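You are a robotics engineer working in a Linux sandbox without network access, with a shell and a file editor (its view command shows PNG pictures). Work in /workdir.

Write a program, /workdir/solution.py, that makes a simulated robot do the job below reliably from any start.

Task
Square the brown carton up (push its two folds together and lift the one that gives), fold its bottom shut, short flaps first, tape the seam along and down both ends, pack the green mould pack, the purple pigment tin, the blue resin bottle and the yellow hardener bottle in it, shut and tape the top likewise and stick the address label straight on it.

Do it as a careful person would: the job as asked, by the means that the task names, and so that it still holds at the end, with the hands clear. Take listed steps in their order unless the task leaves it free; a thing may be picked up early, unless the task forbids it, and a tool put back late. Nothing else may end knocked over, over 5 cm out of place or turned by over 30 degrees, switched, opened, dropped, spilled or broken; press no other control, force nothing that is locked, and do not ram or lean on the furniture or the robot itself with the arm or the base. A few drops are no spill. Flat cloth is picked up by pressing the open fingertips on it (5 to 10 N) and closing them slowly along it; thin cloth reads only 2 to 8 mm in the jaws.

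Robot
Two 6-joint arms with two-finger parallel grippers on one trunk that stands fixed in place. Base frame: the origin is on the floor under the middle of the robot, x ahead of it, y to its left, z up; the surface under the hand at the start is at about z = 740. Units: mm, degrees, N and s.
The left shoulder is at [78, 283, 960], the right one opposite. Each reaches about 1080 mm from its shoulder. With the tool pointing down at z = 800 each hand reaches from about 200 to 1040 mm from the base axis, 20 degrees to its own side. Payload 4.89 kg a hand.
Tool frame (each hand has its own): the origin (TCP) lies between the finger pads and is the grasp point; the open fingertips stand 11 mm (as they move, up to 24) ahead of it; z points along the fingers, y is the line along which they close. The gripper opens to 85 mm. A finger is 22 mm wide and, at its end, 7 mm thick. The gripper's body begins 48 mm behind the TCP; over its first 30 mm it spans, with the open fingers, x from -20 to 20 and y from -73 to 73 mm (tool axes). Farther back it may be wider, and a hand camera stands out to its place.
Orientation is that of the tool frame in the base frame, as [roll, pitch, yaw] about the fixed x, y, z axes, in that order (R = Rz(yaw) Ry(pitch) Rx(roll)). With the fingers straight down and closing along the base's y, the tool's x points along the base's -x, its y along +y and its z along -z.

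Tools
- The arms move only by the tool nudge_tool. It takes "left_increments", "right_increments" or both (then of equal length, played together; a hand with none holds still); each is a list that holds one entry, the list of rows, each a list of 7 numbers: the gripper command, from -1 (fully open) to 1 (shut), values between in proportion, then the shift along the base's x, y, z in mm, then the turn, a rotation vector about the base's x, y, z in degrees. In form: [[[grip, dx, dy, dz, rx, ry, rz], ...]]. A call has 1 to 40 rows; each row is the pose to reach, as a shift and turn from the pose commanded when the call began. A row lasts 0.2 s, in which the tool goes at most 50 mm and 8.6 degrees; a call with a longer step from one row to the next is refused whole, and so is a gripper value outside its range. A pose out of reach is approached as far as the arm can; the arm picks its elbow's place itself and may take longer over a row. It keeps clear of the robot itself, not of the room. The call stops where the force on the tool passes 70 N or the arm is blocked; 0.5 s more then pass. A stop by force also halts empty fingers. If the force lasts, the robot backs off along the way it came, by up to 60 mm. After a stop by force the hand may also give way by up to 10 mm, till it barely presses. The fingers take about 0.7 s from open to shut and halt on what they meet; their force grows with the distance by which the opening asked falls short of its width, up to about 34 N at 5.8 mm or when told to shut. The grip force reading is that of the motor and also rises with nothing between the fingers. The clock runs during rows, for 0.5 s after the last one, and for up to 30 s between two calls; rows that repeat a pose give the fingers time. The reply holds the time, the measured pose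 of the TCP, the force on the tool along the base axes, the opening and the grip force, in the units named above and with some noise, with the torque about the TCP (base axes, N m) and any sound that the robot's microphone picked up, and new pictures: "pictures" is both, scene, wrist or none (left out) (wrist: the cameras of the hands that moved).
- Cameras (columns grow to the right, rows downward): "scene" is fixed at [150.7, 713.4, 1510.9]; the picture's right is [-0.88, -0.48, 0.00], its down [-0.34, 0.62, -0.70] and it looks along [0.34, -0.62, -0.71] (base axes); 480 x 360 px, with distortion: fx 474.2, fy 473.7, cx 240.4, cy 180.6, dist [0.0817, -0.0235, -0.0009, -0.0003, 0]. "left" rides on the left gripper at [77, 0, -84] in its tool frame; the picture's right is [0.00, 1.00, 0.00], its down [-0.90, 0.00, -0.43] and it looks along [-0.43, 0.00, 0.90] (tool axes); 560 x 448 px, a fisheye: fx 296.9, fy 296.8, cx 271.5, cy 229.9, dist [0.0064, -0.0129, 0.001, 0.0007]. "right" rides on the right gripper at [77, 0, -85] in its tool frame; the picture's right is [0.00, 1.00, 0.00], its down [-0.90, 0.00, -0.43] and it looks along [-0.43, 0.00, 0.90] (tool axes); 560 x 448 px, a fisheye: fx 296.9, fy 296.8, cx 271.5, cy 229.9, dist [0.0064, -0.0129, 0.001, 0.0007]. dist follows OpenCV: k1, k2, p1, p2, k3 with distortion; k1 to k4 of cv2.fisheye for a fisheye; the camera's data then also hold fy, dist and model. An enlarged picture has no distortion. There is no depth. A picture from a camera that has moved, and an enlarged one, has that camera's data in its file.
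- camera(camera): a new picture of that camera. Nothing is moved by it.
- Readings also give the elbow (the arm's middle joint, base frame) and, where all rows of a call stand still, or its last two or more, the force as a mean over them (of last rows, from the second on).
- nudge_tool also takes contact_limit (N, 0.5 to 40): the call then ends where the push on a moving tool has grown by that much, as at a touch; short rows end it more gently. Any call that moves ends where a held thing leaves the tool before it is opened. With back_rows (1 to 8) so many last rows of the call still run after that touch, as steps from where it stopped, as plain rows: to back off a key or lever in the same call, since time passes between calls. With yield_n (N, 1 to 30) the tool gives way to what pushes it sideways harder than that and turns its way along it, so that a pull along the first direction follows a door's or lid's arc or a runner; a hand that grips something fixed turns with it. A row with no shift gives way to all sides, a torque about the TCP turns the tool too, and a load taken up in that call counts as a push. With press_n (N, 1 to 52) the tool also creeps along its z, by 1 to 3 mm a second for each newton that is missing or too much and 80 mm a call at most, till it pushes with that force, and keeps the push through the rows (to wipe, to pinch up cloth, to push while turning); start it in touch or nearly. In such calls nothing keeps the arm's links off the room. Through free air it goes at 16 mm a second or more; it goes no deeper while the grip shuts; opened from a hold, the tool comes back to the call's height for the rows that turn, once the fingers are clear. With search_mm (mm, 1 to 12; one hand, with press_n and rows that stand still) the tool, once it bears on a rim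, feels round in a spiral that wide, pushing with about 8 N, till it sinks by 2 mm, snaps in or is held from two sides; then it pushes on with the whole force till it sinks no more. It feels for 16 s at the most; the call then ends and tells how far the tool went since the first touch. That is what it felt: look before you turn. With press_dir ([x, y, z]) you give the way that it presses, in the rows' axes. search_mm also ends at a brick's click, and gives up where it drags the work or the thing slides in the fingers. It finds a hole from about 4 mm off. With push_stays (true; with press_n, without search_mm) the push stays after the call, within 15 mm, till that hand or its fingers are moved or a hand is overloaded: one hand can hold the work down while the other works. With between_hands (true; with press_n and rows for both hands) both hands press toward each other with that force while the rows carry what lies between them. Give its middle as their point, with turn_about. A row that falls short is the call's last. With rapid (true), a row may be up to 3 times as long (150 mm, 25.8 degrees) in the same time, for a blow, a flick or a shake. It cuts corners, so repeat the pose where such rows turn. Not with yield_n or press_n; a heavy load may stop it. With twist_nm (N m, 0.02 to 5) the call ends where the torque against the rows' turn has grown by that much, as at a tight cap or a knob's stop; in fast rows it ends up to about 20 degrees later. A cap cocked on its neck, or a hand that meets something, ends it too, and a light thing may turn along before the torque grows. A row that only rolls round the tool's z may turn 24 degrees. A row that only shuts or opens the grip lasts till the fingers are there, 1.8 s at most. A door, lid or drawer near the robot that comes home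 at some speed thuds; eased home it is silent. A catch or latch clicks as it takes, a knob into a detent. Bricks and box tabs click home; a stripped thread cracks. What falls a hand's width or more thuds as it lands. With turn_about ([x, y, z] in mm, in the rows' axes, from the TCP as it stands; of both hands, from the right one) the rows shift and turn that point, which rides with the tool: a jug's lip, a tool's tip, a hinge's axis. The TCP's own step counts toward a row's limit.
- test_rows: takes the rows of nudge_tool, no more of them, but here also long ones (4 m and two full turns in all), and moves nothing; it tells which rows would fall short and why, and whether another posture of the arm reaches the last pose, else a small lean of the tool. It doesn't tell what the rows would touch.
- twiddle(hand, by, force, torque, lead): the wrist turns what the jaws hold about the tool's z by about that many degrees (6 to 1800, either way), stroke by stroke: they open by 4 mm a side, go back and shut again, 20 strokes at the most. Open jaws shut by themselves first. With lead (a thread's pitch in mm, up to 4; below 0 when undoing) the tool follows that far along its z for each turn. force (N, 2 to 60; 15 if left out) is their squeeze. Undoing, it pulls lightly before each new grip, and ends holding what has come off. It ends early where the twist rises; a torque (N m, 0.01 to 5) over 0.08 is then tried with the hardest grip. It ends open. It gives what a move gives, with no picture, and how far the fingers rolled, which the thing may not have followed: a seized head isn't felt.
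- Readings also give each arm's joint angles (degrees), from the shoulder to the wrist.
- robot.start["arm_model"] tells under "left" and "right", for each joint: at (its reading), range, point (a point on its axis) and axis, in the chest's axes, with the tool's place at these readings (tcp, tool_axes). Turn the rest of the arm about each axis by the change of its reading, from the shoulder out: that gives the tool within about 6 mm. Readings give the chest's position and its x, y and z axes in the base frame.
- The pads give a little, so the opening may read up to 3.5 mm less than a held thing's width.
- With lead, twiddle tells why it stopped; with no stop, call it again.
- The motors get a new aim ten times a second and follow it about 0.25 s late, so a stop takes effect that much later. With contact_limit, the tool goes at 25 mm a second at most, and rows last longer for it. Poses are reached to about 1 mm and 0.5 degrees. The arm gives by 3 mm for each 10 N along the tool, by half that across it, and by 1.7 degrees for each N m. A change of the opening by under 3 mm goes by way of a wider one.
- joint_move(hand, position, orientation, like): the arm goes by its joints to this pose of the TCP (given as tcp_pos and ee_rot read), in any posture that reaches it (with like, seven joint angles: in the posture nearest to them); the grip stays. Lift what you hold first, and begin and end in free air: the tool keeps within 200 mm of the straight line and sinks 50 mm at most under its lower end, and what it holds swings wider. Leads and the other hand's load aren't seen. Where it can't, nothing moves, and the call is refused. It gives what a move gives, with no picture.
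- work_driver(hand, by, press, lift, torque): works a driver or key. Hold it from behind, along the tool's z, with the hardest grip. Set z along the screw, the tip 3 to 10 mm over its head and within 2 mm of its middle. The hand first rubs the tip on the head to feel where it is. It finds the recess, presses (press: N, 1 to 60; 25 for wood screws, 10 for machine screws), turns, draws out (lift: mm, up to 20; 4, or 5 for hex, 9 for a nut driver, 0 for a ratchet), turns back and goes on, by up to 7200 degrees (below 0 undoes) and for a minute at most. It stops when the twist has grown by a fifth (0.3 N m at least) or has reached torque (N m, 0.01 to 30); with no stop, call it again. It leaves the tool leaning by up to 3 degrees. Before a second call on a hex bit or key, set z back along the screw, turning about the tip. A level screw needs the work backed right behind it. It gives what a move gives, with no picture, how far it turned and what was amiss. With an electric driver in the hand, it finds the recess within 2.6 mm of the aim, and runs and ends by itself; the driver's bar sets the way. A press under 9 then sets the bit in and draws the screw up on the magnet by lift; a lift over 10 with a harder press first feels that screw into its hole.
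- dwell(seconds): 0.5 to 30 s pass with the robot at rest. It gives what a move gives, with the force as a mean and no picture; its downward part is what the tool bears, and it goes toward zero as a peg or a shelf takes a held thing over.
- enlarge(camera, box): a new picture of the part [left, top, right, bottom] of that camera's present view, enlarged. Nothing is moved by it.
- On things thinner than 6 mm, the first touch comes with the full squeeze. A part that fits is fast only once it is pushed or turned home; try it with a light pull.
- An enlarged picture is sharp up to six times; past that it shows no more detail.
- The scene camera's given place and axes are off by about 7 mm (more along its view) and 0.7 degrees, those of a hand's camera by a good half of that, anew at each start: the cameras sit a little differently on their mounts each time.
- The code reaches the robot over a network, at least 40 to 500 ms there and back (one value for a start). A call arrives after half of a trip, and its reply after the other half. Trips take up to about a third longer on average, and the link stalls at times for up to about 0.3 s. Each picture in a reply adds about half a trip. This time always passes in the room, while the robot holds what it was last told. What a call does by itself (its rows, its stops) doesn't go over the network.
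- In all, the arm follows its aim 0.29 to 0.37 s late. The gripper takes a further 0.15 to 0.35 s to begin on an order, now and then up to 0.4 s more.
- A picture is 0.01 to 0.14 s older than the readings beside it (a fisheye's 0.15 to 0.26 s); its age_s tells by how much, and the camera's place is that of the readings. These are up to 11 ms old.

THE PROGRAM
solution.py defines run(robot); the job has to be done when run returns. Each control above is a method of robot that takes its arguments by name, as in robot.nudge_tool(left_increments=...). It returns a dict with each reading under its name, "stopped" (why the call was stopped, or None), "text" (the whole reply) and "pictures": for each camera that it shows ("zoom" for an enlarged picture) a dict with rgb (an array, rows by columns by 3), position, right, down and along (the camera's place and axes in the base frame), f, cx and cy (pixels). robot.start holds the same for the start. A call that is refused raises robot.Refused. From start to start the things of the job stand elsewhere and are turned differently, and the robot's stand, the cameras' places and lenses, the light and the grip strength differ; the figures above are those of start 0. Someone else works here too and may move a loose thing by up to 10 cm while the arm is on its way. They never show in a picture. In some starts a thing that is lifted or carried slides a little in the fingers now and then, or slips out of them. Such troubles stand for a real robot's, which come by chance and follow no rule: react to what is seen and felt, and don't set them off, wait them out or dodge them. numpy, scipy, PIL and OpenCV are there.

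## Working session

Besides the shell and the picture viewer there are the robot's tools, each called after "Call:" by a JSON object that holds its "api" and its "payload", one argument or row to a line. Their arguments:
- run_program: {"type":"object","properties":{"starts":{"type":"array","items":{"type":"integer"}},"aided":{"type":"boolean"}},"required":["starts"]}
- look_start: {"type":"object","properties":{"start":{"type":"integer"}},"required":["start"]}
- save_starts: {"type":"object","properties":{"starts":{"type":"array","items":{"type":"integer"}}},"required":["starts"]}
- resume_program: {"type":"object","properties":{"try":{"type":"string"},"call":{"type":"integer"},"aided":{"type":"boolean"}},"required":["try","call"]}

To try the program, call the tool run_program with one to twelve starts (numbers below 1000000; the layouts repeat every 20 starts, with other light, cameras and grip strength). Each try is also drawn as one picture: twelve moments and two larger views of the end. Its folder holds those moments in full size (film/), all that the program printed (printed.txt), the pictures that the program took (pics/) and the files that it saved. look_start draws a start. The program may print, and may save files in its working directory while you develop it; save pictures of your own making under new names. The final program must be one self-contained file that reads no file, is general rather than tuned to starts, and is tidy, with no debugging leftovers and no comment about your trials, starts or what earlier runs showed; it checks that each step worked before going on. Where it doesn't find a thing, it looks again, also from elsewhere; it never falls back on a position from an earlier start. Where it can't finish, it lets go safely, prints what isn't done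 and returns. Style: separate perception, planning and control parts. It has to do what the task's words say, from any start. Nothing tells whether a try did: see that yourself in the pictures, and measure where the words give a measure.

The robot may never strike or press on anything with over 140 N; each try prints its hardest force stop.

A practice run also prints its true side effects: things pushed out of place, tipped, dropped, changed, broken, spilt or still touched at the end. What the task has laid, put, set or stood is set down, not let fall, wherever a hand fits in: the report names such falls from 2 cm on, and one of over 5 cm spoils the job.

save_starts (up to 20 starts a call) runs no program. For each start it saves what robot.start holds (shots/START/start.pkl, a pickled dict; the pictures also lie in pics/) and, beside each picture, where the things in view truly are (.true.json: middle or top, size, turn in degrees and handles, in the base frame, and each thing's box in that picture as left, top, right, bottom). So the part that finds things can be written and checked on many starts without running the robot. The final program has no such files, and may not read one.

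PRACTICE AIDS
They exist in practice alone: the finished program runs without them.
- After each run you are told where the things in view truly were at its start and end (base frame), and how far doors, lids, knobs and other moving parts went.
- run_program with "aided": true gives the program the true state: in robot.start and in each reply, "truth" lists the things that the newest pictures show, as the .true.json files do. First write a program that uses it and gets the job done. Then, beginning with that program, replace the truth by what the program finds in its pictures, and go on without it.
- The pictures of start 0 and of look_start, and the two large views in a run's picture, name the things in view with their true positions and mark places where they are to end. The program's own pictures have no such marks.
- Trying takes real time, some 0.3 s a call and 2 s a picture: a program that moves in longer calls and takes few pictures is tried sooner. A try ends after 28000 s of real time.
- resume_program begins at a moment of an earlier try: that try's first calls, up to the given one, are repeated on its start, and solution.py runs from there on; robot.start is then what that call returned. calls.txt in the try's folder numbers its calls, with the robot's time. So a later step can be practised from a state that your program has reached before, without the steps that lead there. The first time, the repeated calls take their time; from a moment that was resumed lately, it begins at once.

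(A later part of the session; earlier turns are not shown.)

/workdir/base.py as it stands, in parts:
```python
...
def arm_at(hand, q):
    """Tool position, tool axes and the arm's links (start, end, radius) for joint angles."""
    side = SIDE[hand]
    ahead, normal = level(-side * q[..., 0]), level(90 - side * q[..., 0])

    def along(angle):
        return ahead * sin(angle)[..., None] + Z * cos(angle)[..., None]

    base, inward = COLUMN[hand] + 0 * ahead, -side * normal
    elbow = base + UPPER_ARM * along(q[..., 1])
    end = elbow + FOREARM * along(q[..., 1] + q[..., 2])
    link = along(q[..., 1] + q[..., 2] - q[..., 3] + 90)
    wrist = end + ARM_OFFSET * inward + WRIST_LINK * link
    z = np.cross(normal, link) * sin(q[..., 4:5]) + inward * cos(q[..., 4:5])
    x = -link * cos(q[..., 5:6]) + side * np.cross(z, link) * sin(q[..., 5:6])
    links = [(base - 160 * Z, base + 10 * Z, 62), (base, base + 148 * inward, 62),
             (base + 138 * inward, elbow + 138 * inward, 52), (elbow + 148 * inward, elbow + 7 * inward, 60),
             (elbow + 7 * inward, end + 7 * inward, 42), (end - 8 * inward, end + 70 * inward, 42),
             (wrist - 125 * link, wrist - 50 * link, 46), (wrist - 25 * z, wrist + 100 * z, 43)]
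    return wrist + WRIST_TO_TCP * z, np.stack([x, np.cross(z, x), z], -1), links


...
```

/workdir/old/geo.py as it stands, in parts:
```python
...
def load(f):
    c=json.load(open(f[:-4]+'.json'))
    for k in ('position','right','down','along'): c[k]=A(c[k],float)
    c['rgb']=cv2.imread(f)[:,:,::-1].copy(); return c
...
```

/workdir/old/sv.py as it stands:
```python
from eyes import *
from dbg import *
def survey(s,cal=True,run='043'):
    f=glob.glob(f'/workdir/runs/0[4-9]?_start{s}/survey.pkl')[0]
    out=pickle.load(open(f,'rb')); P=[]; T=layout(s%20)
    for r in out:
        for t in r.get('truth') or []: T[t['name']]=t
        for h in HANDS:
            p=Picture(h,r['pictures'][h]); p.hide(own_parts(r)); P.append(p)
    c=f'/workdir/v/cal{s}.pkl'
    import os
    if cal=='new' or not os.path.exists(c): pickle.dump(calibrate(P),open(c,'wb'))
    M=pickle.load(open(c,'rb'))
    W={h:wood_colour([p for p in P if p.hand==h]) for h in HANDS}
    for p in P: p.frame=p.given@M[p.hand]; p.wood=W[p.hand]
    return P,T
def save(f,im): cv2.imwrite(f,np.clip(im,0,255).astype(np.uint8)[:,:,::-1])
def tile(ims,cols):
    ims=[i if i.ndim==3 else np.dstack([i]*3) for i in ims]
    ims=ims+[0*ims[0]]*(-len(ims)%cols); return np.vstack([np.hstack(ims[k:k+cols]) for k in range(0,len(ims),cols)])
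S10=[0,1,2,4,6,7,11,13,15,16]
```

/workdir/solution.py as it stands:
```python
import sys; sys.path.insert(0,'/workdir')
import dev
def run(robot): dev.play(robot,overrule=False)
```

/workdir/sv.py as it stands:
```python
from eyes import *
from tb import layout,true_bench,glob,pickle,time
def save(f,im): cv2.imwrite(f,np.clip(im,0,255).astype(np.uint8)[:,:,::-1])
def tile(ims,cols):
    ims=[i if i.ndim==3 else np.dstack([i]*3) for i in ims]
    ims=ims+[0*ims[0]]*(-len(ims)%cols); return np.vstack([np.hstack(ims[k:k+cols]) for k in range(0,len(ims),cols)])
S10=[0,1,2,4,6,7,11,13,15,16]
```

```bash
cd /workdir
cat > ends.py <<'E'
"""ends.py RUNPREFIX : the large end views of the films -> v/a.png"""
import sys,glob,cv2,numpy as np
from sv import tile
ims=[]
for f in sorted(glob.glob(f'runs/{sys.argv[1]}*/film.png')):
    im=cv2.imread(f); h,w=im.shape[:2]; print(f,im.shape)
    ims.append(im)
cv2.imwrite('v/a.png',ims[int(sys.argv[2])])
E
python3 ends.py 054 4; for r in runs/054*; do echo == $r; grep -c "" $r/log.txt; grep "find_tape\|find_stuck\|find_held\|anywhere\|None |\|UNREACH\|left the tool" $r/log.txt | grep -v "find label got-true None" | sed -E 's/ +/ /g' | cut -c1-140 | tr '\n' ';' | cut -c1-900; echo; awk '/===== 13/{f=1} f' $r/log.txt | grep "release.grip\|lay_label:" | grep -o "r\[.*" | grep -o "F\[[^]]*\]" | tr '\n' ' '; echo; done
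```

```text
runs/054_start57/film.png (1000, 1280, 3)
runs/054_start58/film.png (1000, 1280, 3)
runs/054_start59/film.png (1000, 1280, 3)
runs/054_start60/film.png (1000, 1280, 3)
runs/054_start71/film.png (1000, 1280, 3)
runs/054_start72/film.png (1000, 1280, 3)
== runs/054_start57
626
108 t311 tape.lay_strip.hold_down:694 l[405 32 944] F[ 0. -0.6 3.9] o53.6 STOP stopped in row 1 (left hand): the held thing left the tool; t;122 t343 tape.lay_strip.shift:705 l[406 32 954] F[0.9 0.7 0.3] o47.3 STOP stopped in row 2 (left hand): the held thing left the tool; the co; find_tape [np.float64(1.0), np.float64(1.0), np.float64(1.0)]; find green mould pack got-true None | known-true [0.1 2.8] 0.7 | got-known None 0.0s;299 t814 tape.lay_strip.shift:705 l[405 34 892] F[0.2 0.8 0.1] o47.5 STOP stopped in row 2 (left hand): the held thing left the tool; the co; find_tape [np.float64(1.0), np.float64(1.0), np.float64(1.0)]; find_held_label [ 1.6 -1.2 -0. ] -0.4; find_stuck_label [-3.8 2.5 0. ] 0.0;

F[-0.7 -0.7 -0.3] F[ 0.2 -0.3 -0.4] F[ 0.1 -0.   0.2] F[-0.   0.   0.1] F[-0.1  0.2  0.1] F[-0.3  0.   0.1] 
== runs/054_start58
676
152 t381 tape.lay_strip.shift:705 l[458 86 952] F[ 0.8 0. -1.5] o43.7 STOP stopped in row 2 (left hand): the held thing left the tool; the c; find_tape [np.float64(1.0), np.float64(1.0), np.float64(1.0)]; find green mould pack got-true None | known-true [-0.7 -3.5] 1.7 | got-known None 0.0s;313 t763 tape.lay_strip.hold_down:694 l[456 126 884] F[0.2 0.8 4. ] o57.9 STOP stopped in row 1 (left hand): the held thing left the tool; t;327 t792 tape.lay_strip.shift:705 l[456 126 887] F[1. 1.1 0.4] o43.8 STOP stopped in row 2 (left hand): the held thing left the tool; the co; find_tape [np.float64(1.0), np.float64(1.0), np.float64(1.0)]; find_held_label [-1.9 0. -0.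 ] -0.0; find_stuck_label [2.5 2. 0. ] -0.3;

F[ 0.  -0.5 -1. ] F[1.  0.1 1.5] F[ 0.  -0.1  0.3] F[-0.  0. -0.] F[-0.1 -0.   0.2] F[-0.3 -0.1  0. ] 
== runs/054_start59
660
127 t314 tape.lay_strip.shift:705 l[450 33 954] F[-0.2 0.3 0. ] o47.0 STOP stopped in row 2 (left hand): the held thing left the tool; the c; find_tape [np.float64(1.0), np.float64(1.0), np.float64(1.0)]; find green mould pack got-true None | known-true [-59.1 -19.8] 0.2 | got-known None 0.1s; anywhere green mould pack (array([ 377.9, -240.2, 761. ]), 'axis', array([ 0., 0., 10.]), 'yaw 21') true [[378.0, -241.0, 761.0], 111.0, 0]; find green mould pack got-true None | known-true [-0.3 2.1] 0.9 | got-known None 0.0s;312 t723 tape.lay_strip.shift:705 l[456 41 885] F[0.5 0.5 0.3] o47.5 STOP stopped in row 2 (left hand): the held thing left the tool; the co; find_tape [np.float64(1.0), np.float64(1.0), np.float64(1.0)]; find_held_label [ 3.7 -1.9 0. ] 0.8; find_stuck_label [-2.4 3.5 0. ] -0.3;

F[-0.9  0.4  0.2] F[ 0.2 -0.1  0.1] F[-0.1 -0.1  0. ] F[-0.   0.2 -0.1] F[ 0.  -0.2 -0.2] F[ 0.1 -0.1 -0.1] 
== runs/054_start60
697
137 t327 tape.lay_strip.hold_down:694 l[356 63 946] F[-1.1 0.3 2.8] o57.1 STOP stopped in row 1 (left hand): the held thing left the tool; t;151 t353 tape.lay_strip.shift:705 l[355 62 950] F[-0.8 0.5 0.2] o44.1 STOP stopped in row 2 (left hand): the held thing left the tool; the c; find_tape [np.float64(1.0), np.float64(1.0), np.float64(1.0)]; find green mould pack got-true None | known-true [-1.3 0.1] 0.3 | got-known None 0.0s; anywhere yellow hardener bottle (array([ 571., -382., 775.]), 'axis', array([ 0., 0., 10.]), 'yaw 0') true [[570.0, -383.0, 775.0], -137.0,;337 t750 tape.lay_strip.shift:705 l[404 68 887] F[-0.4 -0.2 1.5] o44.3 STOP stopped in row 2 (left hand): the held thing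 left the tool; the ; find_tape [np.float64(1.0), np.float64(1.0), np.float64(1.0)]; find_held_label [0.6 0.3 0. ] 1.7; find_stuck_label [1.5 1.6 0. ] -0.7;

F[1.1 0.1 0.3] F[ 0.2 -0.1 -0.3] F[-0.2  0.2 -0.1] F[-0.1 -0.  -0.4] F[-0.1 -0.  -0.1] F[-0.1 -0.1  0.1] 
== runs/054_start71
788
 find carton got-true None | known-true None | got-known [-0.2 0.8] -1.2 0.3s;161 t421 tape.lay_strip.shift:705 l[512 30 951] F[ 1.1 -0.5 -1.4] o43.6 STOP stopped in row 2 (left hand): the held thing left the tool; the; find_tape [np.float64(1.0), np.float64(1.0), np.float64(1.0)]; find green mould pack got-true None | known-true [-2.9 1.7] -0.1 | got-known None 0.0s;285 t710 go_to.go_to.travel.<genexpr>:127 l[698 48 981] F[ 1. 0.2 -0.6] o0.1 r[ 551 -192 1072] F[ 0.1 -0.4 0.4] o47.9 STOP stopped in row 9 ; anywhere yellow hardener bottle (array([831.2, 119.3, 755.5]), 'axis', array([7.3, 6.8, 0. ]), 'yaw -47') true [[832.0, 120.0, 755.0], 134.; find yellow hardener bottle got-true None | known-true None | got-known [ 0.4 -0.9] 0.0 0.1s; find yellow hardener bottle got-true None | known-true None | got-known [-0.3 -1.8] 0.0 0.1s; find yellow hardener bottle got-true None | known-true None

F[ 0.1 -0.3 -0.2] F[0.3 0.  0. ] F[-0.3 -0.3 -0.2] F[-0.3 -0.1 -0.3] F[-0.2 -0.2 -0.3] F[ 0.  -0.1 -0.3] 
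== runs/054_start72
657
 find yellow hardener bottle got-true None | known-true [ 0.5 -2. ] 0.0 | got-known None 0.0s; anywhere yellow hardener bottle (array([ 391.8, -205.5, 775. ]), 'axis', array([ 0., 0., 10.]), 'yaw 0') true [[391.0, -205.0, 775.0], -72.;139 t406 tape.lay_strip.shift:705 l[463 31 951] F[ 1. 0.3 -0.7] o43.5 STOP stopped in row 2 (left hand): the held thing left the tool; the c; find_tape [np.float64(1.0), np.float64(1.0), np.float64(1.0)]; find green mould pack got-true None | known-true [0.3 0.1] 0.5 | got-known None 0.0s;316 t885 tape.lay_strip.shift:705 l[452 27 889] F[-0.8 -0.3 0.1] o43.9 STOP stopped in row 2 (left hand): the held thing left the tool; the ; find_tape [np.float64(1.0), np.float64(1.0), np.float64(1.0)]; find_held_label [2.5 0.9 0. ] 0.8; find_stuck_label [ 0. -0.3 0. ] 0.0;

F[-0.1 -0.8  0.8] F[-0.  -0.1 -0.5] F[-0.2 -0.2  0.1] F[-0.3 -0.2 -0. ] F[-0.1 -0.1 -0.1] F[-0.  -0.2 -0.1] 
```

View /workdir/v/a.png

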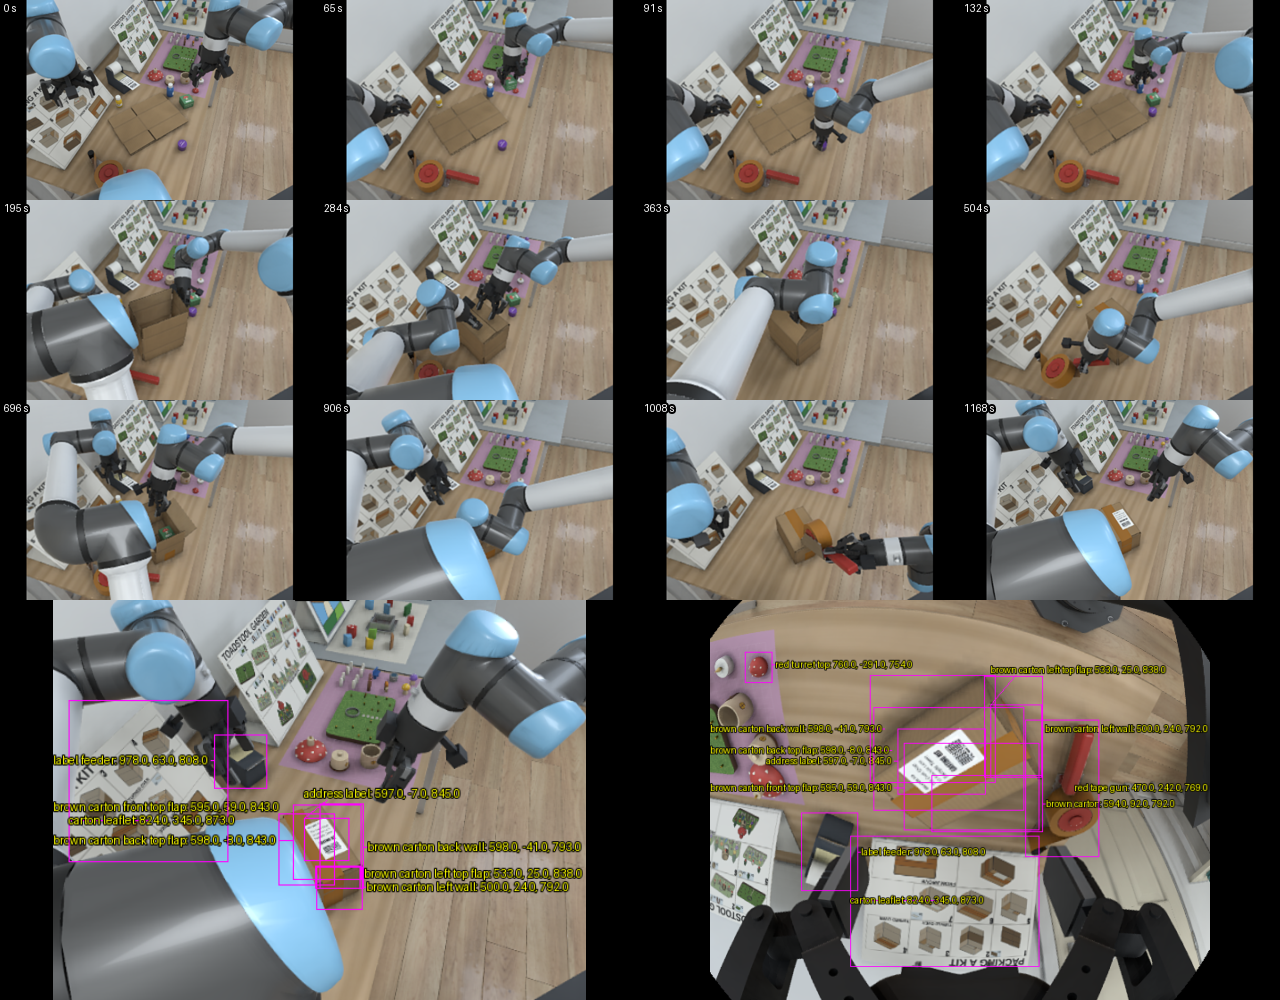

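```bash
cd /workdir; cat build.py; python3 build.py; wc -l solution.py; python3 -m pyflakes solution.py 2>&1 | head; cd /tmp && python3 -c "
import importlib.util,time;t=time.time()
s=importlib.util.spec_from_file_location('s','/workdir/solution.py');m=importlib.util.module_from_spec(s);s.loader.exec_module(m);print(m.run,time.time()-t)"; grep -n "import \|open(\|print(" /workdir/solution.py
```

```text
"""joins the modules into one file"""
import re,sys
parts=[open('base.py').read().rstrip()]+[re.sub(r'^from (base|eyes|plan) import \*\n','',open(f+'.py').read(),flags=re.M).strip() for f in ('eyes','plan','work')]
open(sys.argv[1] if len(sys.argv)>1 else 'solution.py','w').write('\n\n\n'.join(parts)+'\n')
2753 solution.py
python3.13: No module named pyflakes
<function run at 0x7f41aba9f380> 0.34203004837036133
6:import contextlib
7:import functools
8:import itertools
9:import re
11:import cv2
12:import numpy as np
13:from scipy import ndimage
14:from scipy.optimize import least_squares
15:from scipy.spatial import ConvexHull
2750:            print(f"Stopped because {trouble}. Not done: {'; '.join(name for name, _ in steps[k:])}.")
```

Call:
{"api": "run_program", "payload": {
  "starts": [101,102,103,105,107,112]
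}}

```text
start 101: the program ran to its end; ended at 914 s after 407 calls; force stops 0; side effects: none; picture: runs/055_start101/film.png
truly, at the start (base frame, mm): brown carton middle [447.0, 82.0, 742.0], turned -90.0 degrees; green mould pack middle [417.0, -212.0, 761.0], turned 111.0 degrees; brown carton inside top [402.0, 82.0, 808.0], turned -90.0 degrees; purple pigment tin middle [272.0, -282.0, 756.0], turned -17.0 degrees; blue resin bottle middle [497.0, -220.0, 780.0], turned 26.0 degrees; yellow hardener bottle middle [616.0, -125.0, 775.0], turned 17.0 degrees; address label middle [649.0, -199.0, 815.0], turned -106.0 degrees; red tape gun middle [538.0, 261.0, 769.0], turned -1.0 degrees; carton leaflet middle [811.0, 110.0, 873.0], turned -88.0 degrees; red cottage roof middle [582.0, -338.0, 771.0], turned -90.0 degrees; garden leaflet middle [776.0, -538.0, 873.0], turned -90.0 degrees; upper cottage storey middle [485.0, -308.0, 767.0], turned -110.0 degrees; brown carton left top flap middle [527.0, 112.0, 748.0], turned to 0.0 degrees (shut 90.0, open 0.0); garden base middle [482.0, -538.0, 753.0], turned -90.0 degrees; brown carton front top flap middle [531.0, 82.0, 742.0], turned to 0.0 degrees (shut 90.0, open 0.0); lower cottage storey middle [407.0, -353.0, 763.0], turned -75.0 degrees
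truly, at the end (base frame, mm): brown carton middle [517.0, 127.0, 792.0], turned 0.0 degrees; address label middle [517.0, 27.0, 845.0], turned -89.0 degrees; brown carton front top flap middle [517.0, 94.0, 843.0], turned to 90.4 degrees (shut 90.0, open 0.0); brown carton back top flap middle [522.0, 26.0, 843.0], turned to 90.4 degrees (shut 90.0, open 0.0); brown carton right top flap middle [583.0, 59.0, 838.0], turned to 92.5 degrees (shut 90.0, open 0.0); brown carton left top flap middle [456.0, 62.0, 838.0], turned to 92.7 degrees (shut 90.0, open 0.0); brown carton back wall middle [522.0, -7.0, 792.0], turned to 92.2 degrees (shut 90.0, open 0.0); brown carton right wall middle [616.0, 59.0, 792.0], turned to 87.8 degrees (shut 90.0, open 0.0); brown carton left wall middle [423.0, 60.0, 792.0], turned to 87.8 degrees (shut 90.0, open 0.0); red tape gun middle [540.0, 263.0, 769.0], turned -1.0 degrees; carton leaflet middle [811.0, 110.0, 873.0], turned -88.0 degrees; light switch rocker middle [936.0, 100.0, 1193.0], turned to 7.0 degrees (shut -7.0, open 7.0); upper cottage storey middle [485.0, -308.0, 767.0], turned -110.0 degrees; red turret top middle [332.0, -293.0, 754.0], turned -90.0 degrees; lower cottage storey middle [407.0, -353.0, 763.0], turned -75.0 degrees; label feeder middle [726.0, -220.0, 808.0], turned -106.0 degrees
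truly, parts that move: brown carton left top flap turns from 90 (shut) to 0 (open) degrees: 0 at the start, 0 to 153.9 on the way, 92.7 at the end; brown carton front top flap turns from 90 (shut) to 0 (open) degrees: 0 at the start, -108.5 to 90.5 on the way, 90.4 at the end; light switch rocker turns from -7 (shut) to 7 (open) degrees: 7 at the start, 7 to 7 on the way, 7 at the end; brown carton left wall turns from 90 (shut) to 0 (open) degrees: 2 at the start, 2 to 134.5 on the way, 87.8 at the end; brown carton left bottom flap turns from 90 (shut) to 0 (open) degrees: 0 at the start, 0 to 164.3 on the way, 89.7 at the end; brown carton back top flap turns from 90 (shut) to 0 (open) degrees: 0 at the start, -108.3 to 90.5 on the way, 90.4 at the end; brown carton back wall turns from 90 (shut) to 0 (open) degrees: 178 at the start, 45.5 to 178 on the way, 92.2 at the end; brown carton back bottom flap turns from 90 (shut) to 0 (open) degrees: 0 at the start, 0 to 90.5 on the way, 90 at the end

start 102: the program ran to its end; ended at 916 s after 398 calls; force stops 0; side effects: none; picture: runs/055_start102/film.png
truly, at the start (base frame, mm): green mould pack middle [449.0, -122.0, 761.0], turned 175.0 degrees; brown carton inside top [527.0, 113.0, 808.0], turned -175.0 degrees; purple pigment tin middle [349.0, -123.0, 756.0], turned -8.0 degrees; blue resin bottle middle [663.0, -154.0, 780.0], turned 180.0 degrees; yellow hardener bottle middle [655.0, 114.0, 775.0], turned 112.0 degrees; address label middle [687.0, -88.0, 815.0], turned -90.0 degrees; red tape gun middle [541.0, 375.0, 769.0], turned 0.0 degrees; upper cottage storey middle [535.0, -208.0, 767.0], turned -110.0 degrees; carton leaflet middle [886.0, 207.0, 873.0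], turned -90.0 degrees; brown carton left bottom flap middle [555.0, 151.0, 748.0], turned to 0.0 degrees (shut 90.0, open 0.0); lower cottage storey middle [457.0, -253.0, 763.0], turned -75.0 degrees; brown carton front bottom flap middle [524.0, 152.0, 742.0], turned to 0.0 degrees (shut 90.0, open 0.0); red cottage roof middle [632.0, -238.0, 771.0], turned -90.0 degrees; red turret top middle [382.0, -193.0, 754.0], turned -90.0 degrees; brown carton left top flap middle [567.0, -9.0, 748.0], turned to 0.0 degrees (shut 90.0, open 0.0); brown carton left wall middle [561.0, 71.0, 748.0], turned to 2.0 degrees (shut 90.0, open 0.0)
truly, at the end (base frame, mm): brown carton middle [521.0, 120.0, 792.0], turned -2.0 degrees; address label middle [521.0, 21.0, 845.0], turned -93.0 degrees; brown carton back top flap middle [523.0, 19.0, 843.0], turned to 90.4 degrees (shut 90.0, open 0.0); brown carton front top flap middle [520.0, 87.0, 843.0], turned to 90.4 degrees (shut 90.0, open 0.0); brown carton right top flap middle [585.0, 50.0, 838.0], turned to 91.5 degrees (shut 90.0, open 0.0); brown carton left top flap middle [458.0, 56.0, 838.0], turned to 92.6 degrees (shut 90.0, open 0.0); brown carton back wall middle [522.0, -14.0, 792.0], turned to 91.9 degrees (shut 90.0, open 0.0); brown carton left wall middle [425.0, 56.0, 792.0], turned to 88.1 degrees (shut 90.0, open 0.0); brown carton right wall middle [618.0, 50.0, 792.0], turned to 88.1 degrees (shut 90.0, open 0.0); upper cottage storey middle [535.0, -208.0, 767.0], turned -110.0 degrees; red turret top middle [382.0, -193.0, 754.0], turned -90.0 degrees; lower cottage storey middle [457.0, -253.0, 763.0], turned -75.0 degrees; red tape gun middle [545.0, 375.0, 769.0], turned 0.0 degrees; carton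 leaflet middle [886.0, 207.0, 873.0], turned -90.0 degrees; battery tea light middle [372.0, -273.0, 757.0], turned -90.0 degrees; red cottage roof middle [632.0, -238.0, 771.0], turned -90.0 degrees
truly, parts that move: brown carton left bottom flap turns from 90 (shut) to 0 (open) degrees: 0 at the start, 0 to 156.1 on the way, 89.6 at the end; brown carton front bottom flap turns from 90 (shut) to 0 (open) degrees: 0 at the start, -0.8 to 90.6 on the way, 90 at the end; brown carton left top flap turns from 90 (shut) to 0 (open) degrees: 0 at the start, 0 to 153.8 on the way, 92.6 at the end; brown carton left wall turns from 90 (shut) to 0 (open) degrees: 2 at the start, 2 to 134.6 on the way, 88.1 at the end; brown carton front top flap turns from 90 (shut) to 0 (open) degrees: 0 at the start, -108.1 to 90.5 on the way, 90.4 at the end; brown carton back bottom flap turns from 90 (shut) to 0 (open) degrees: 0 at the start, 0 to 90.5 on the way, 90 at the end; brown carton right bottom flap turns from 90 (shut) to 0 (open) degrees: -0 at the start, -0 to 154.5 on the way, 90.4 at the end; light switch rocker turns from -7 (shut) to 7 (open) degrees: 7 at the start, 7 to 7 on the way, 7 at the end

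start 103: the program ran to its end; ended at 897 s after 365 calls; force stops 0; side effects: none; picture: runs/055_start103/film.png
truly, at the start (base frame, mm): brown carton middle [484.0, 70.0, 742.0], turned -93.0 degrees; green mould pack middle [357.0, -225.0, 761.0], turned -91.0 degrees; brown carton inside top [440.0, 72.0, 808.0], turned -93.0 degrees; purple pigment tin middle [335.0, -40.0, 756.0], turned 156.0 degrees; blue resin bottle middle [656.0, -37.0, 780.0], turned -128.0 degrees; yellow hardener bottle middle [556.0, -219.0, 775.0], turned -7.0 degrees; address label middle [655.0, -194.0, 815.0], turned -86.0 degrees; red tape gun middle [503.0, 263.0, 769.0], turned 3.0 degrees; label feeder middle [734.0, -189.0, 808.0], turned -86.0 degrees; red cottage roof middle [632.0, -338.0, 771.0], turned -90.0 degrees; upper cottage storey middle [535.0, -308.0, 767.0], turned -110.0 degrees; brown carton left top flap middle [566.0, 96.0, 748.0], turned to 0.0 degrees (shut 90.0, open 0.0); brown carton left wall middle [486.0, 100.0, 748.0], turned to 2.0 degrees (shut 90.0, open 0.0); lower cottage storey middle [457.0, -353.0, 763.0], turned -75.0 degrees; brown carton front top flap middle [568.0, 65.0, 742.0], turned to 0.0 degrees (shut 90.0, open 0.0); brown carton right top flap middle [555.0, -94.0, 744.0], turned to -0.0 degrees (shut 90.0, open 0.0)
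truly, at the end (base frame, mm): brown carton middle [517.0, 86.0, 792.0], turned 0.0 degrees; address label middle [517.0, -14.0, 845.0], turned -90.0 degrees; brown carton back top flap middle [521.0, -14.0, 843.0], turned to 90.4 degrees (shut 90.0, open 0.0); brown carton front top flap middle [517.0, 53.0, 843.0], turned to 90.4 degrees (shut 90.0, open 0.0); brown carton left top flap middle [455.0, 21.0, 838.0], turned to 92.6 degrees (shut 90.0, open 0.0); brown carton right top flap middle [583.0, 18.0, 837.0], turned to 93.6 degrees (shut 90.0, open 0.0); brown carton back wall middle [521.0, -47.0, 792.0], turned to 92.1 degrees (shut 90.0, open 0.0); brown carton left wall middle [422.0, 20.0, 792.0], turned to 87.9 degrees (shut 90.0, open 0.0); brown carton right wall middle [616.0, 19.0, 792.0], turned to 87.9 degrees (shut 90.0, open 0.0); red tape gun middle [504.0, 265.0, 769.0], turned 2.0 degrees; carton leaflet middle [869.0, 108.0, 873.0], turned -89.0 degrees; red turret top middle [382.0, -293.0, 754.0], turned -90.0 degrees; upper cottage storey middle [535.0, -308.0, 767.0], turned -110.0 degrees; lower cottage storey middle [457.0, -353.0, 763.0], turned -75.0 degrees; label feeder middle [734.0, -189.0, 808.0], turned -86.0 degrees; light switch rocker middle [986.0, 100.0, 1193.0], turned to 7.0 degrees (shut -7.0, open 7.0)
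truly, parts that move: brown carton left top flap turns from 90 (shut) to 0 (open) degrees: 0 at the start, 0 to 153.8 on the way, 92.6 at the end; brown carton left wall turns from 90 (shut) to 0 (open) degrees: 2 at the start, 2 to 134.5 on the way, 87.9 at the end; brown carton front top flap turns from 90 (shut) to 0 (open) degrees: 0 at the start, -106.2 to 90.5 on the way, 90.4 at the end; brown carton right top flap turns from 90 (shut) to 0 (open) degrees: -0 at the start, -0 to 155.5 on the way, 93.6 at the end; brown carton back top flap turns from 90 (shut) to 0 (open) degrees: 0 at the start, -113.8 to 90.5 on the way, 90.4 at the end; brown carton left bottom flap turns from 90 (shut) to 0 (open) degrees: 0 at the start, 0 to 155.9 on the way, 89.6 at the end; brown carton right bottom flap turns from 90 (shut) to 0 (open) degrees: -0 at the start, -0 to 152.4 on the way, 89.7 at the end; brown carton right wall turns from 90 (shut) to 0 (open) degrees: 2 at the start, 2 to 134.5 on the way, 87.9 at the end

start 105: the program ran to its end; ended at 1003 s after 432 calls; force stops 0; side effects: none; picture: runs/055_start105/film.png
truly, at the start (base frame, mm): brown carton middle [495.0, 154.0, 742.0], turned -84.0 degrees; green mould pack middle [448.0, -148.0, 761.0], turned -98.0 degrees; brown carton inside top [450.0, 149.0, 808.0], turned -84.0 degrees; purple pigment tin middle [358.0, -38.0, 756.0], turned 113.0 degrees; blue resin bottle middle [700.0, 83.0, 780.0], turned 147.0 degrees; yellow hardener bottle middle [586.0, -111.0, 775.0], turned 102.0 degrees; address label middle [680.0, -104.0, 815.0], turned -96.0 degrees; red tape gun middle [590.0, 364.0, 769.0], turned -3.0 degrees; carton leaflet middle [870.0, 232.0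, 873.0], turned -87.0 degrees; upper cottage storey middle [535.0, -208.0, 767.0], turned -110.0 degrees; lower cottage storey middle [457.0, -253.0, 763.0], turned -75.0 degrees; red cottage roof middle [632.0, -238.0, 771.0], turned -90.0 degrees; brown carton left top flap middle [571.0, 192.0, 748.0], turned to 0.0 degrees (shut 90.0, open 0.0); red turret top middle [382.0, -193.0, 754.0], turned -90.0 degrees; brown carton front top flap middle [578.0, 163.0, 742.0], turned to 0.0 degrees (shut 90.0, open 0.0); brown carton right top flap middle [592.0, 3.0, 744.0], turned to -0.0 degrees (shut 90.0, open 0.0)
truly, at the end (base frame, mm): brown carton middle [516.0, 109.0, 792.0], turned 0.0 degrees; address label middle [518.0, 9.0, 845.0], turned -90.0 degrees; brown carton front top flap middle [516.0, 76.0, 843.0], turned to 90.4 degrees (shut 90.0, open 0.0); brown carton back top flap middle [520.0, 9.0, 843.0], turned to 90.4 degrees (shut 90.0, open 0.0); brown carton left top flap middle [454.0, 44.0, 838.0], turned to 92.5 degrees (shut 90.0, open 0.0); brown carton right top flap middle [582.0, 41.0, 837.0], turned to 92.9 degrees (shut 90.0, open 0.0); brown carton back wall middle [520.0, -24.0, 792.0], turned to 92.3 degrees (shut 90.0, open 0.0); brown carton left wall middle [421.0, 43.0, 792.0], turned to 87.7 degrees (shut 90.0, open 0.0); brown carton right wall middle [615.0, 42.0, 792.0], turned to 87.7 degrees (shut 90.0, open 0.0); red turret top middle [382.0, -193.0, 754.0], turned -90.0 degrees; upper cottage storey middle [535.0, -208.0, 767.0], turned -110.0 degrees; lower cottage storey middle [457.0, -253.0, 763.0], turned -75.0 degrees; red tape gun middle [592.0, 365.0, 769.0], turned -3.0 degrees; carton leaflet middle [870.0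, 232.0, 873.0], turned -87.0 degrees; battery tea light middle [372.0, -273.0, 757.0], turned -90.0 degrees; red cottage roof middle [632.0, -238.0, 771.0], turned -90.0 degrees
truly, parts that move: brown carton left top flap turns from 90 (shut) to 0 (open) degrees: 0 at the start, 0 to 153.7 on the way, 92.5 at the end; brown carton front top flap turns from 90 (shut) to 0 (open) degrees: 0 at the start, -106.5 to 90.5 on the way, 90.4 at the end; brown carton right top flap turns from 90 (shut) to 0 (open) degrees: -0 at the start, -0 to 154.3 on the way, 92.9 at the end; light switch rocker turns from -7 (shut) to 7 (open) degrees: 7 at the start, 7 to 7 on the way, 7 at the end; brown carton left bottom flap turns from 90 (shut) to 0 (open) degrees: 0 at the start, 0 to 153.8 on the way, 89.6 at the end; brown carton left wall turns from 90 (shut) to 0 (open) degrees: 2 at the start, 2 to 134.8 on the way, 87.7 at the end; brown carton front bottom flap turns from 90 (shut) to 0 (open) degrees: 0 at the start, -1.1 to 90.5 on the way, 90 at the end; brown carton back wall turns from 90 (shut) to 0 (open) degrees: 178 at the start, 45.2 to 178 on the way, 92.3 at the end

start 107: the program ran to its end; ended at 1007 s after 382 calls; force stops 0; side effects: none; picture: runs/055_start107/film.png
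truly, at the start (base frame, mm): brown carton middle [353.0, 8.0, 742.0], turned -76.0 degrees; green mould pack middle [411.0, -268.0, 761.0], turned -83.0 degrees; brown carton inside top [310.0, -3.0, 808.0], turned -76.0 degrees; purple pigment tin middle [237.0, -143.0, 756.0], turned 139.0 degrees; blue resin bottle middle [655.0, -331.0, 780.0], turned -73.0 degrees; yellow hardener bottle middle [512.0, -246.0, 775.0], turned 64.0 degrees; address label middle [614.0, -210.0, 815.0], turned -102.0 degrees; carton leaflet middle [727.0, 95.0, 873.0], turned -96.0 degrees; red cottage roof middle [532.0, -388.0, 771.0], turned -90.0 degrees; upper cottage storey middle [435.0, -358.0, 767.0], turned -110.0 degrees; lower cottage storey middle [357.0, -403.0, 763.0], turned -75.0 degrees; label feeder middle [692.0, -226.0, 808.0], turned -102.0 degrees; garden leaflet middle [726.0, -588.0, 873.0], turned -90.0 degrees; brown carton left top flap middle [423.0, 56.0, 748.0], turned to 0.0 degrees (shut 90.0, open 0.0); garden base middle [432.0, -588.0, 753.0], turned -90.0 degrees; brown carton front top flap middle [434.0, 28.0, 742.0], turned to 0.0 degrees (shut 90.0, open 0.0)
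truly, at the end (base frame, mm): brown carton middle [436.0, 110.0, 792.0], turned 0.0 degrees; address label middle [439.0, 12.0, 845.0], turned -90.0 degrees; brown carton front top flap middle [436.0, 77.0, 843.0], turned to 90.4 degrees (shut 90.0, open 0.0); brown carton back top flap middle [442.0, 10.0, 843.0], turned to 90.3 degrees (shut 90.0, open 0.0); brown carton right top flap middle [503.0, 43.0, 838.0], turned to 92.8 degrees (shut 90.0, open 0.0); brown carton left top flap middle [376.0, 44.0, 838.0], turned to 92.9 degrees (shut 90.0, open 0.0); brown carton back wall middle [443.0, -23.0, 792.0], turned to 92.6 degrees (shut 90.0, open 0.0); brown carton right wall middle [536.0, 44.0, 792.0], turned to 87.4 degrees (shut 90.0, open 0.0); brown carton left wall middle [343.0, 43.0, 792.0], turned to 87.4 degrees (shut 90.0, open 0.0); carton leaflet middle [727.0, 95.0, 873.0], turned -96.0 degrees; red tape gun middle [381.0, 247.0, 769.0], turned 2.0 degrees; upper cottage storey middle [435.0, -358.0, 767.0], turned -110.0 degrees; red turret top middle [282.0, -343.0, 754.0], turned -90.0 degrees
truly, parts that move: brown carton left top flap turns from 90 (shut) to 0 (open) degrees: 0 at the start, 0 to 154.1 on the way, 92.9 at the end; brown carton front top flap turns from 90 (shut) to 0 (open) degrees: 0 at the start, -114.3 to 90.5 on the way, 90.4 at the end; brown carton right wall turns from 90 (shut) to 0 (open) degrees: 2 at the start, 2 to 90 on the way, 87.4 at the end; brown carton back wall turns from 90 (shut) to 0 (open) degrees: 178 at the start, 45.3 to 178 on the way, 92.6 at the end; brown carton right bottom flap turns from 90 (shut) to 0 (open) degrees: -0 at the start, -0 to 161 on the way, 94.5 at the end; brown carton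 right top flap turns from 90 (shut) to 0 (open) degrees: -0 at the start, -0 to 154 on the way, 92.8 at the end; brown carton back bottom flap turns from 90 (shut) to 0 (open) degrees: 0 at the start, 0 to 90.5 on the way, 90 at the end; brown carton back top flap turns from 90 (shut) to 0 (open) degrees: 0 at the start, -104 to 90.5 on the way, 90.3 at the end

start 112: the program ran to its end; ended at 1081 s after 401 calls; force stops 0; side effects: none; picture: runs/055_start112/film.png
truly, at the start (base frame, mm): brown carton middle [544.0, 123.0, 742.0], turned -108.0 degrees; green mould pack middle [430.0, -161.0, 761.0], turned 30.0 degrees; brown carton inside top [502.0, 137.0, 808.0], turned -108.0 degrees; purple pigment tin middle [315.0, -61.0, 756.0], turned -83.0 degrees; blue resin bottle middle [350.0, 60.0, 780.0], turned -162.0 degrees; yellow hardener bottle middle [573.0, -186.0, 775.0], turned -161.0 degrees; address label middle [663.0, -141.0, 815.0], turned -80.0 degrees; carton leaflet middle [818.0, 196.0, 873.0], turned -90.0 degrees; light switch rocker middle [936.0, 150.0, 1193.0], turned to 7.0 degrees (shut -7.0, open 7.0); upper cottage storey middle [485.0, -258.0, 767.0], turned -110.0 degrees; red cottage roof middle [582.0, -288.0, 771.0], turned -90.0 degrees; brown carton back top flap middle [583.0, -27.0, 750.0], turned to 0.0 degrees (shut 90.0, open 0.0); label feeder middle [742.0, -127.0, 808.0], turned -80.0 degrees; red tape gun middle [420.0, 328.0, 769.0], turned -3.0 degrees; brown carton back wall middle [503.0, 0.0, 750.0], turned to 178.0 degrees (shut 90.0, open 0.0); brown carton left wall middle [553.0, 152.0, 748.0], turned to 2.0 degrees (shut 90.0, open 0.0)
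truly, at the end (base frame, mm): brown carton middle [518.0, 95.0, 792.0], turned 1.0 degrees; address label middle [519.0, -5.0, 845.0], turned -89.0 degrees; brown carton front top flap middle [518.0, 62.0, 843.0], turned to 90.5 degrees (shut 90.0, open 0.0); brown carton back top flap middle [519.0, -6.0, 843.0], turned to 90.5 degrees (shut 90.0, open 0.0); brown carton right top flap middle [582.0, 29.0, 838.0], turned to 92.8 degrees (shut 90.0, open 0.0); brown carton left top flap middle [455.0, 27.0, 838.0], turned to 92.7 degrees (shut 90.0, open 0.0); brown carton back wall middle [520.0, -39.0, 792.0], turned to 89.8 degrees (shut 90.0, open 0.0); brown carton left wall middle [422.0, 26.0, 792.0], turned to 90.2 degrees (shut 90.0, open 0.0); brown carton right wall middle [615.0, 30.0, 792.0], turned to 90.2 degrees (shut 90.0, open 0.0); carton leaflet middle [818.0, 196.0, 873.0], turned -90.0 degrees; upper cottage storey middle [485.0, -258.0, 767.0], turned -110.0 degrees; red turret top middle [332.0, -243.0, 754.0], turned -90.0 degrees; light switch rocker middle [936.0, 150.0, 1193.0], turned to 7.0 degrees (shut -7.0, open 7.0); lower cottage storey middle [407.0, -303.0, 763.0], turned -75.0 degrees; red tape gun middle [421.0, 326.0, 769.0], turned -2.0 degrees; red cottage roof middle [582.0, -288.0, 771.0], turned -90.0 degrees
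truly, parts that move: light switch rocker turns from -7 (shut) to 7 (open) degrees: 7 at the start, 7 to 7 on the way, 7 at the end; brown carton back top flap turns from 90 (shut) to 0 (open) degrees: 0 at the start, -108.8 to 90.6 on the way, 90.5 at the end; brown carton back wall turns from 90 (shut) to 0 (open) degrees: 178 at the start, 45 to 178 on the way, 89.8 at the end; brown carton left wall turns from 90 (shut) to 0 (open) degrees: 2 at the start, 2 to 135 on the way, 90.2 at the end; brown carton left bottom flap turns from 90 (shut) to 0 (open) degrees: 0 at the start, 0 to 155.2 on the way, 89.6 at the end; brown carton front bottom flap turns from 90 (shut) to 0 (open) degrees: 0 at the start, -1.7 to 90.6 on the way, 90 at the end; brown carton left top flap turns from 90 (shut) to 0 (open) degrees: 0 at the start, 0 to 153.8 on the way, 92.7 at the end; brown carton front top flap turns from 90 (shut) to 0 (open) degrees: 0 at the start, -107.8 to 90.6 on the way, 90.5 at the end
```

```bash
cd /workdir; cp solution.py good_055.py; ls runs/055_start101; ls runs/055_start101/pics | wc -l; ls runs/055_start101/pics | tail -8; for r in runs/055*; do echo "$r: $(cat $r/printed.txt)"; done; head -5 runs/055_start101/calls.txt; grep -c . runs/055_start101/calls.txt; df -h /workdir | tail -1
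```

```text
calls.txt
film
film.png
pics
printed.txt
solution.py
226
430_left.json
430_left.png
444_left.json
444_left.png
457_left.json
457_left.png
457_right.json
457_right.png
runs/055_start101: 
runs/055_start102: 
runs/055_start103: 
runs/055_start105: 
runs/055_start107: 
runs/055_start112: 
1 1.5 s nudge_tool
2 3.4 s nudge_tool
3 4.3 s nudge_tool
4 7.0 s nudge_tool
5 7.9 s nudge_tool
407
/dev/vda        252G  8.7G   73G  11% /
```

```bash
cd /workdir; cat runs/055_start101/pics/457_left.json | head -c 600; echo; cat > proof.py <<'E'
"""proof.py RUNPREFIX.. : per try, the program's own pictures of bottom ends, packed carton, top ends, label -> v/a.png"""
import sys,glob,json,cv2,numpy as np
rows=[]
for d in [d for a in sys.argv[1:] for d in sorted(glob.glob(f'runs/{a}*'))]:
    P=[]
    for f in sorted(glob.glob(d+'/pics/*_[lr]*.json')):
        j=json.load(open(f)); P.append((int(f.split('/')[-1][:3]),'left' if 'left' in f.split('/')[-1] else 'right',np.array(j['position']),np.array(j['along']),f[:-4]+'png'))
    def end(hand,z): return [p for p in P if p[0]>40 and p[1]==hand and abs(p[2][2]-z)<9 and p[3][0]*(1 if hand=='right' else -1)>.3 and abs(p[3][1])<abs(p[3][0])]
    tl,tr=end('left',1017.5),end('right',1017.5); n=P[-1][0]
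    bl,br=[[p for p in end(h,1081) if p[0]<n*.55] for h in('left','right')]
    def score(p):
        h=cv2.cvtColor(cv2.imread(p[4])[60:330,160:400],cv2.COLOR_BGR2HSV); s=(h[...,1]>110)&(h[...,2]>35)
        return min(((h[...,0]>a)&(h[...,0]<b)&s).sum() for a,b in((45,85),(100,118),(20,33)))
    inside=max([p for p in P if n*.5<p[0]<n*.8],key=score)
    ims=[]
    for p in (bl[-1:],br[-1:],[inside],tl[-1:],tr[-1:],P[-2:-1]):
        im=np.zeros((250,280,3),np.uint8)
        if p:
            im=cv2.imread(p[0][4])[40:335,110:440]; im=cv2.resize(np.clip(im*(150/np.percentile(im,80)),0,255).astype(np.uint8),(280,250),interpolation=cv2.INTER_AREA)
            cv2.putText(im,f"{d.split('start')[1]}:{p[0][0]}",(3,14),0,.5,(0,255,255),1)
        ims.append(im)
    rows.append(np.hstack(ims))
cv2.imwrite('v/a.png',np.vstack(rows))
E
python3 proof.py 055
```

```text
{"position": [648.1, 250.0, 1079.3], "right": [0.8222, -0.5693, 0.0017], "down": [-0.394, -0.5668, 0.7235], "along": [-0.4109, -0.5955, -0.6903], "f": 296.9, "cx": 271.5, "cy": 229.9, "fy": 296.8, "dist": [0.0064, -0.0129, 0.001, 0.0007], "model": "fisheye", "age_s": 0.213}
```

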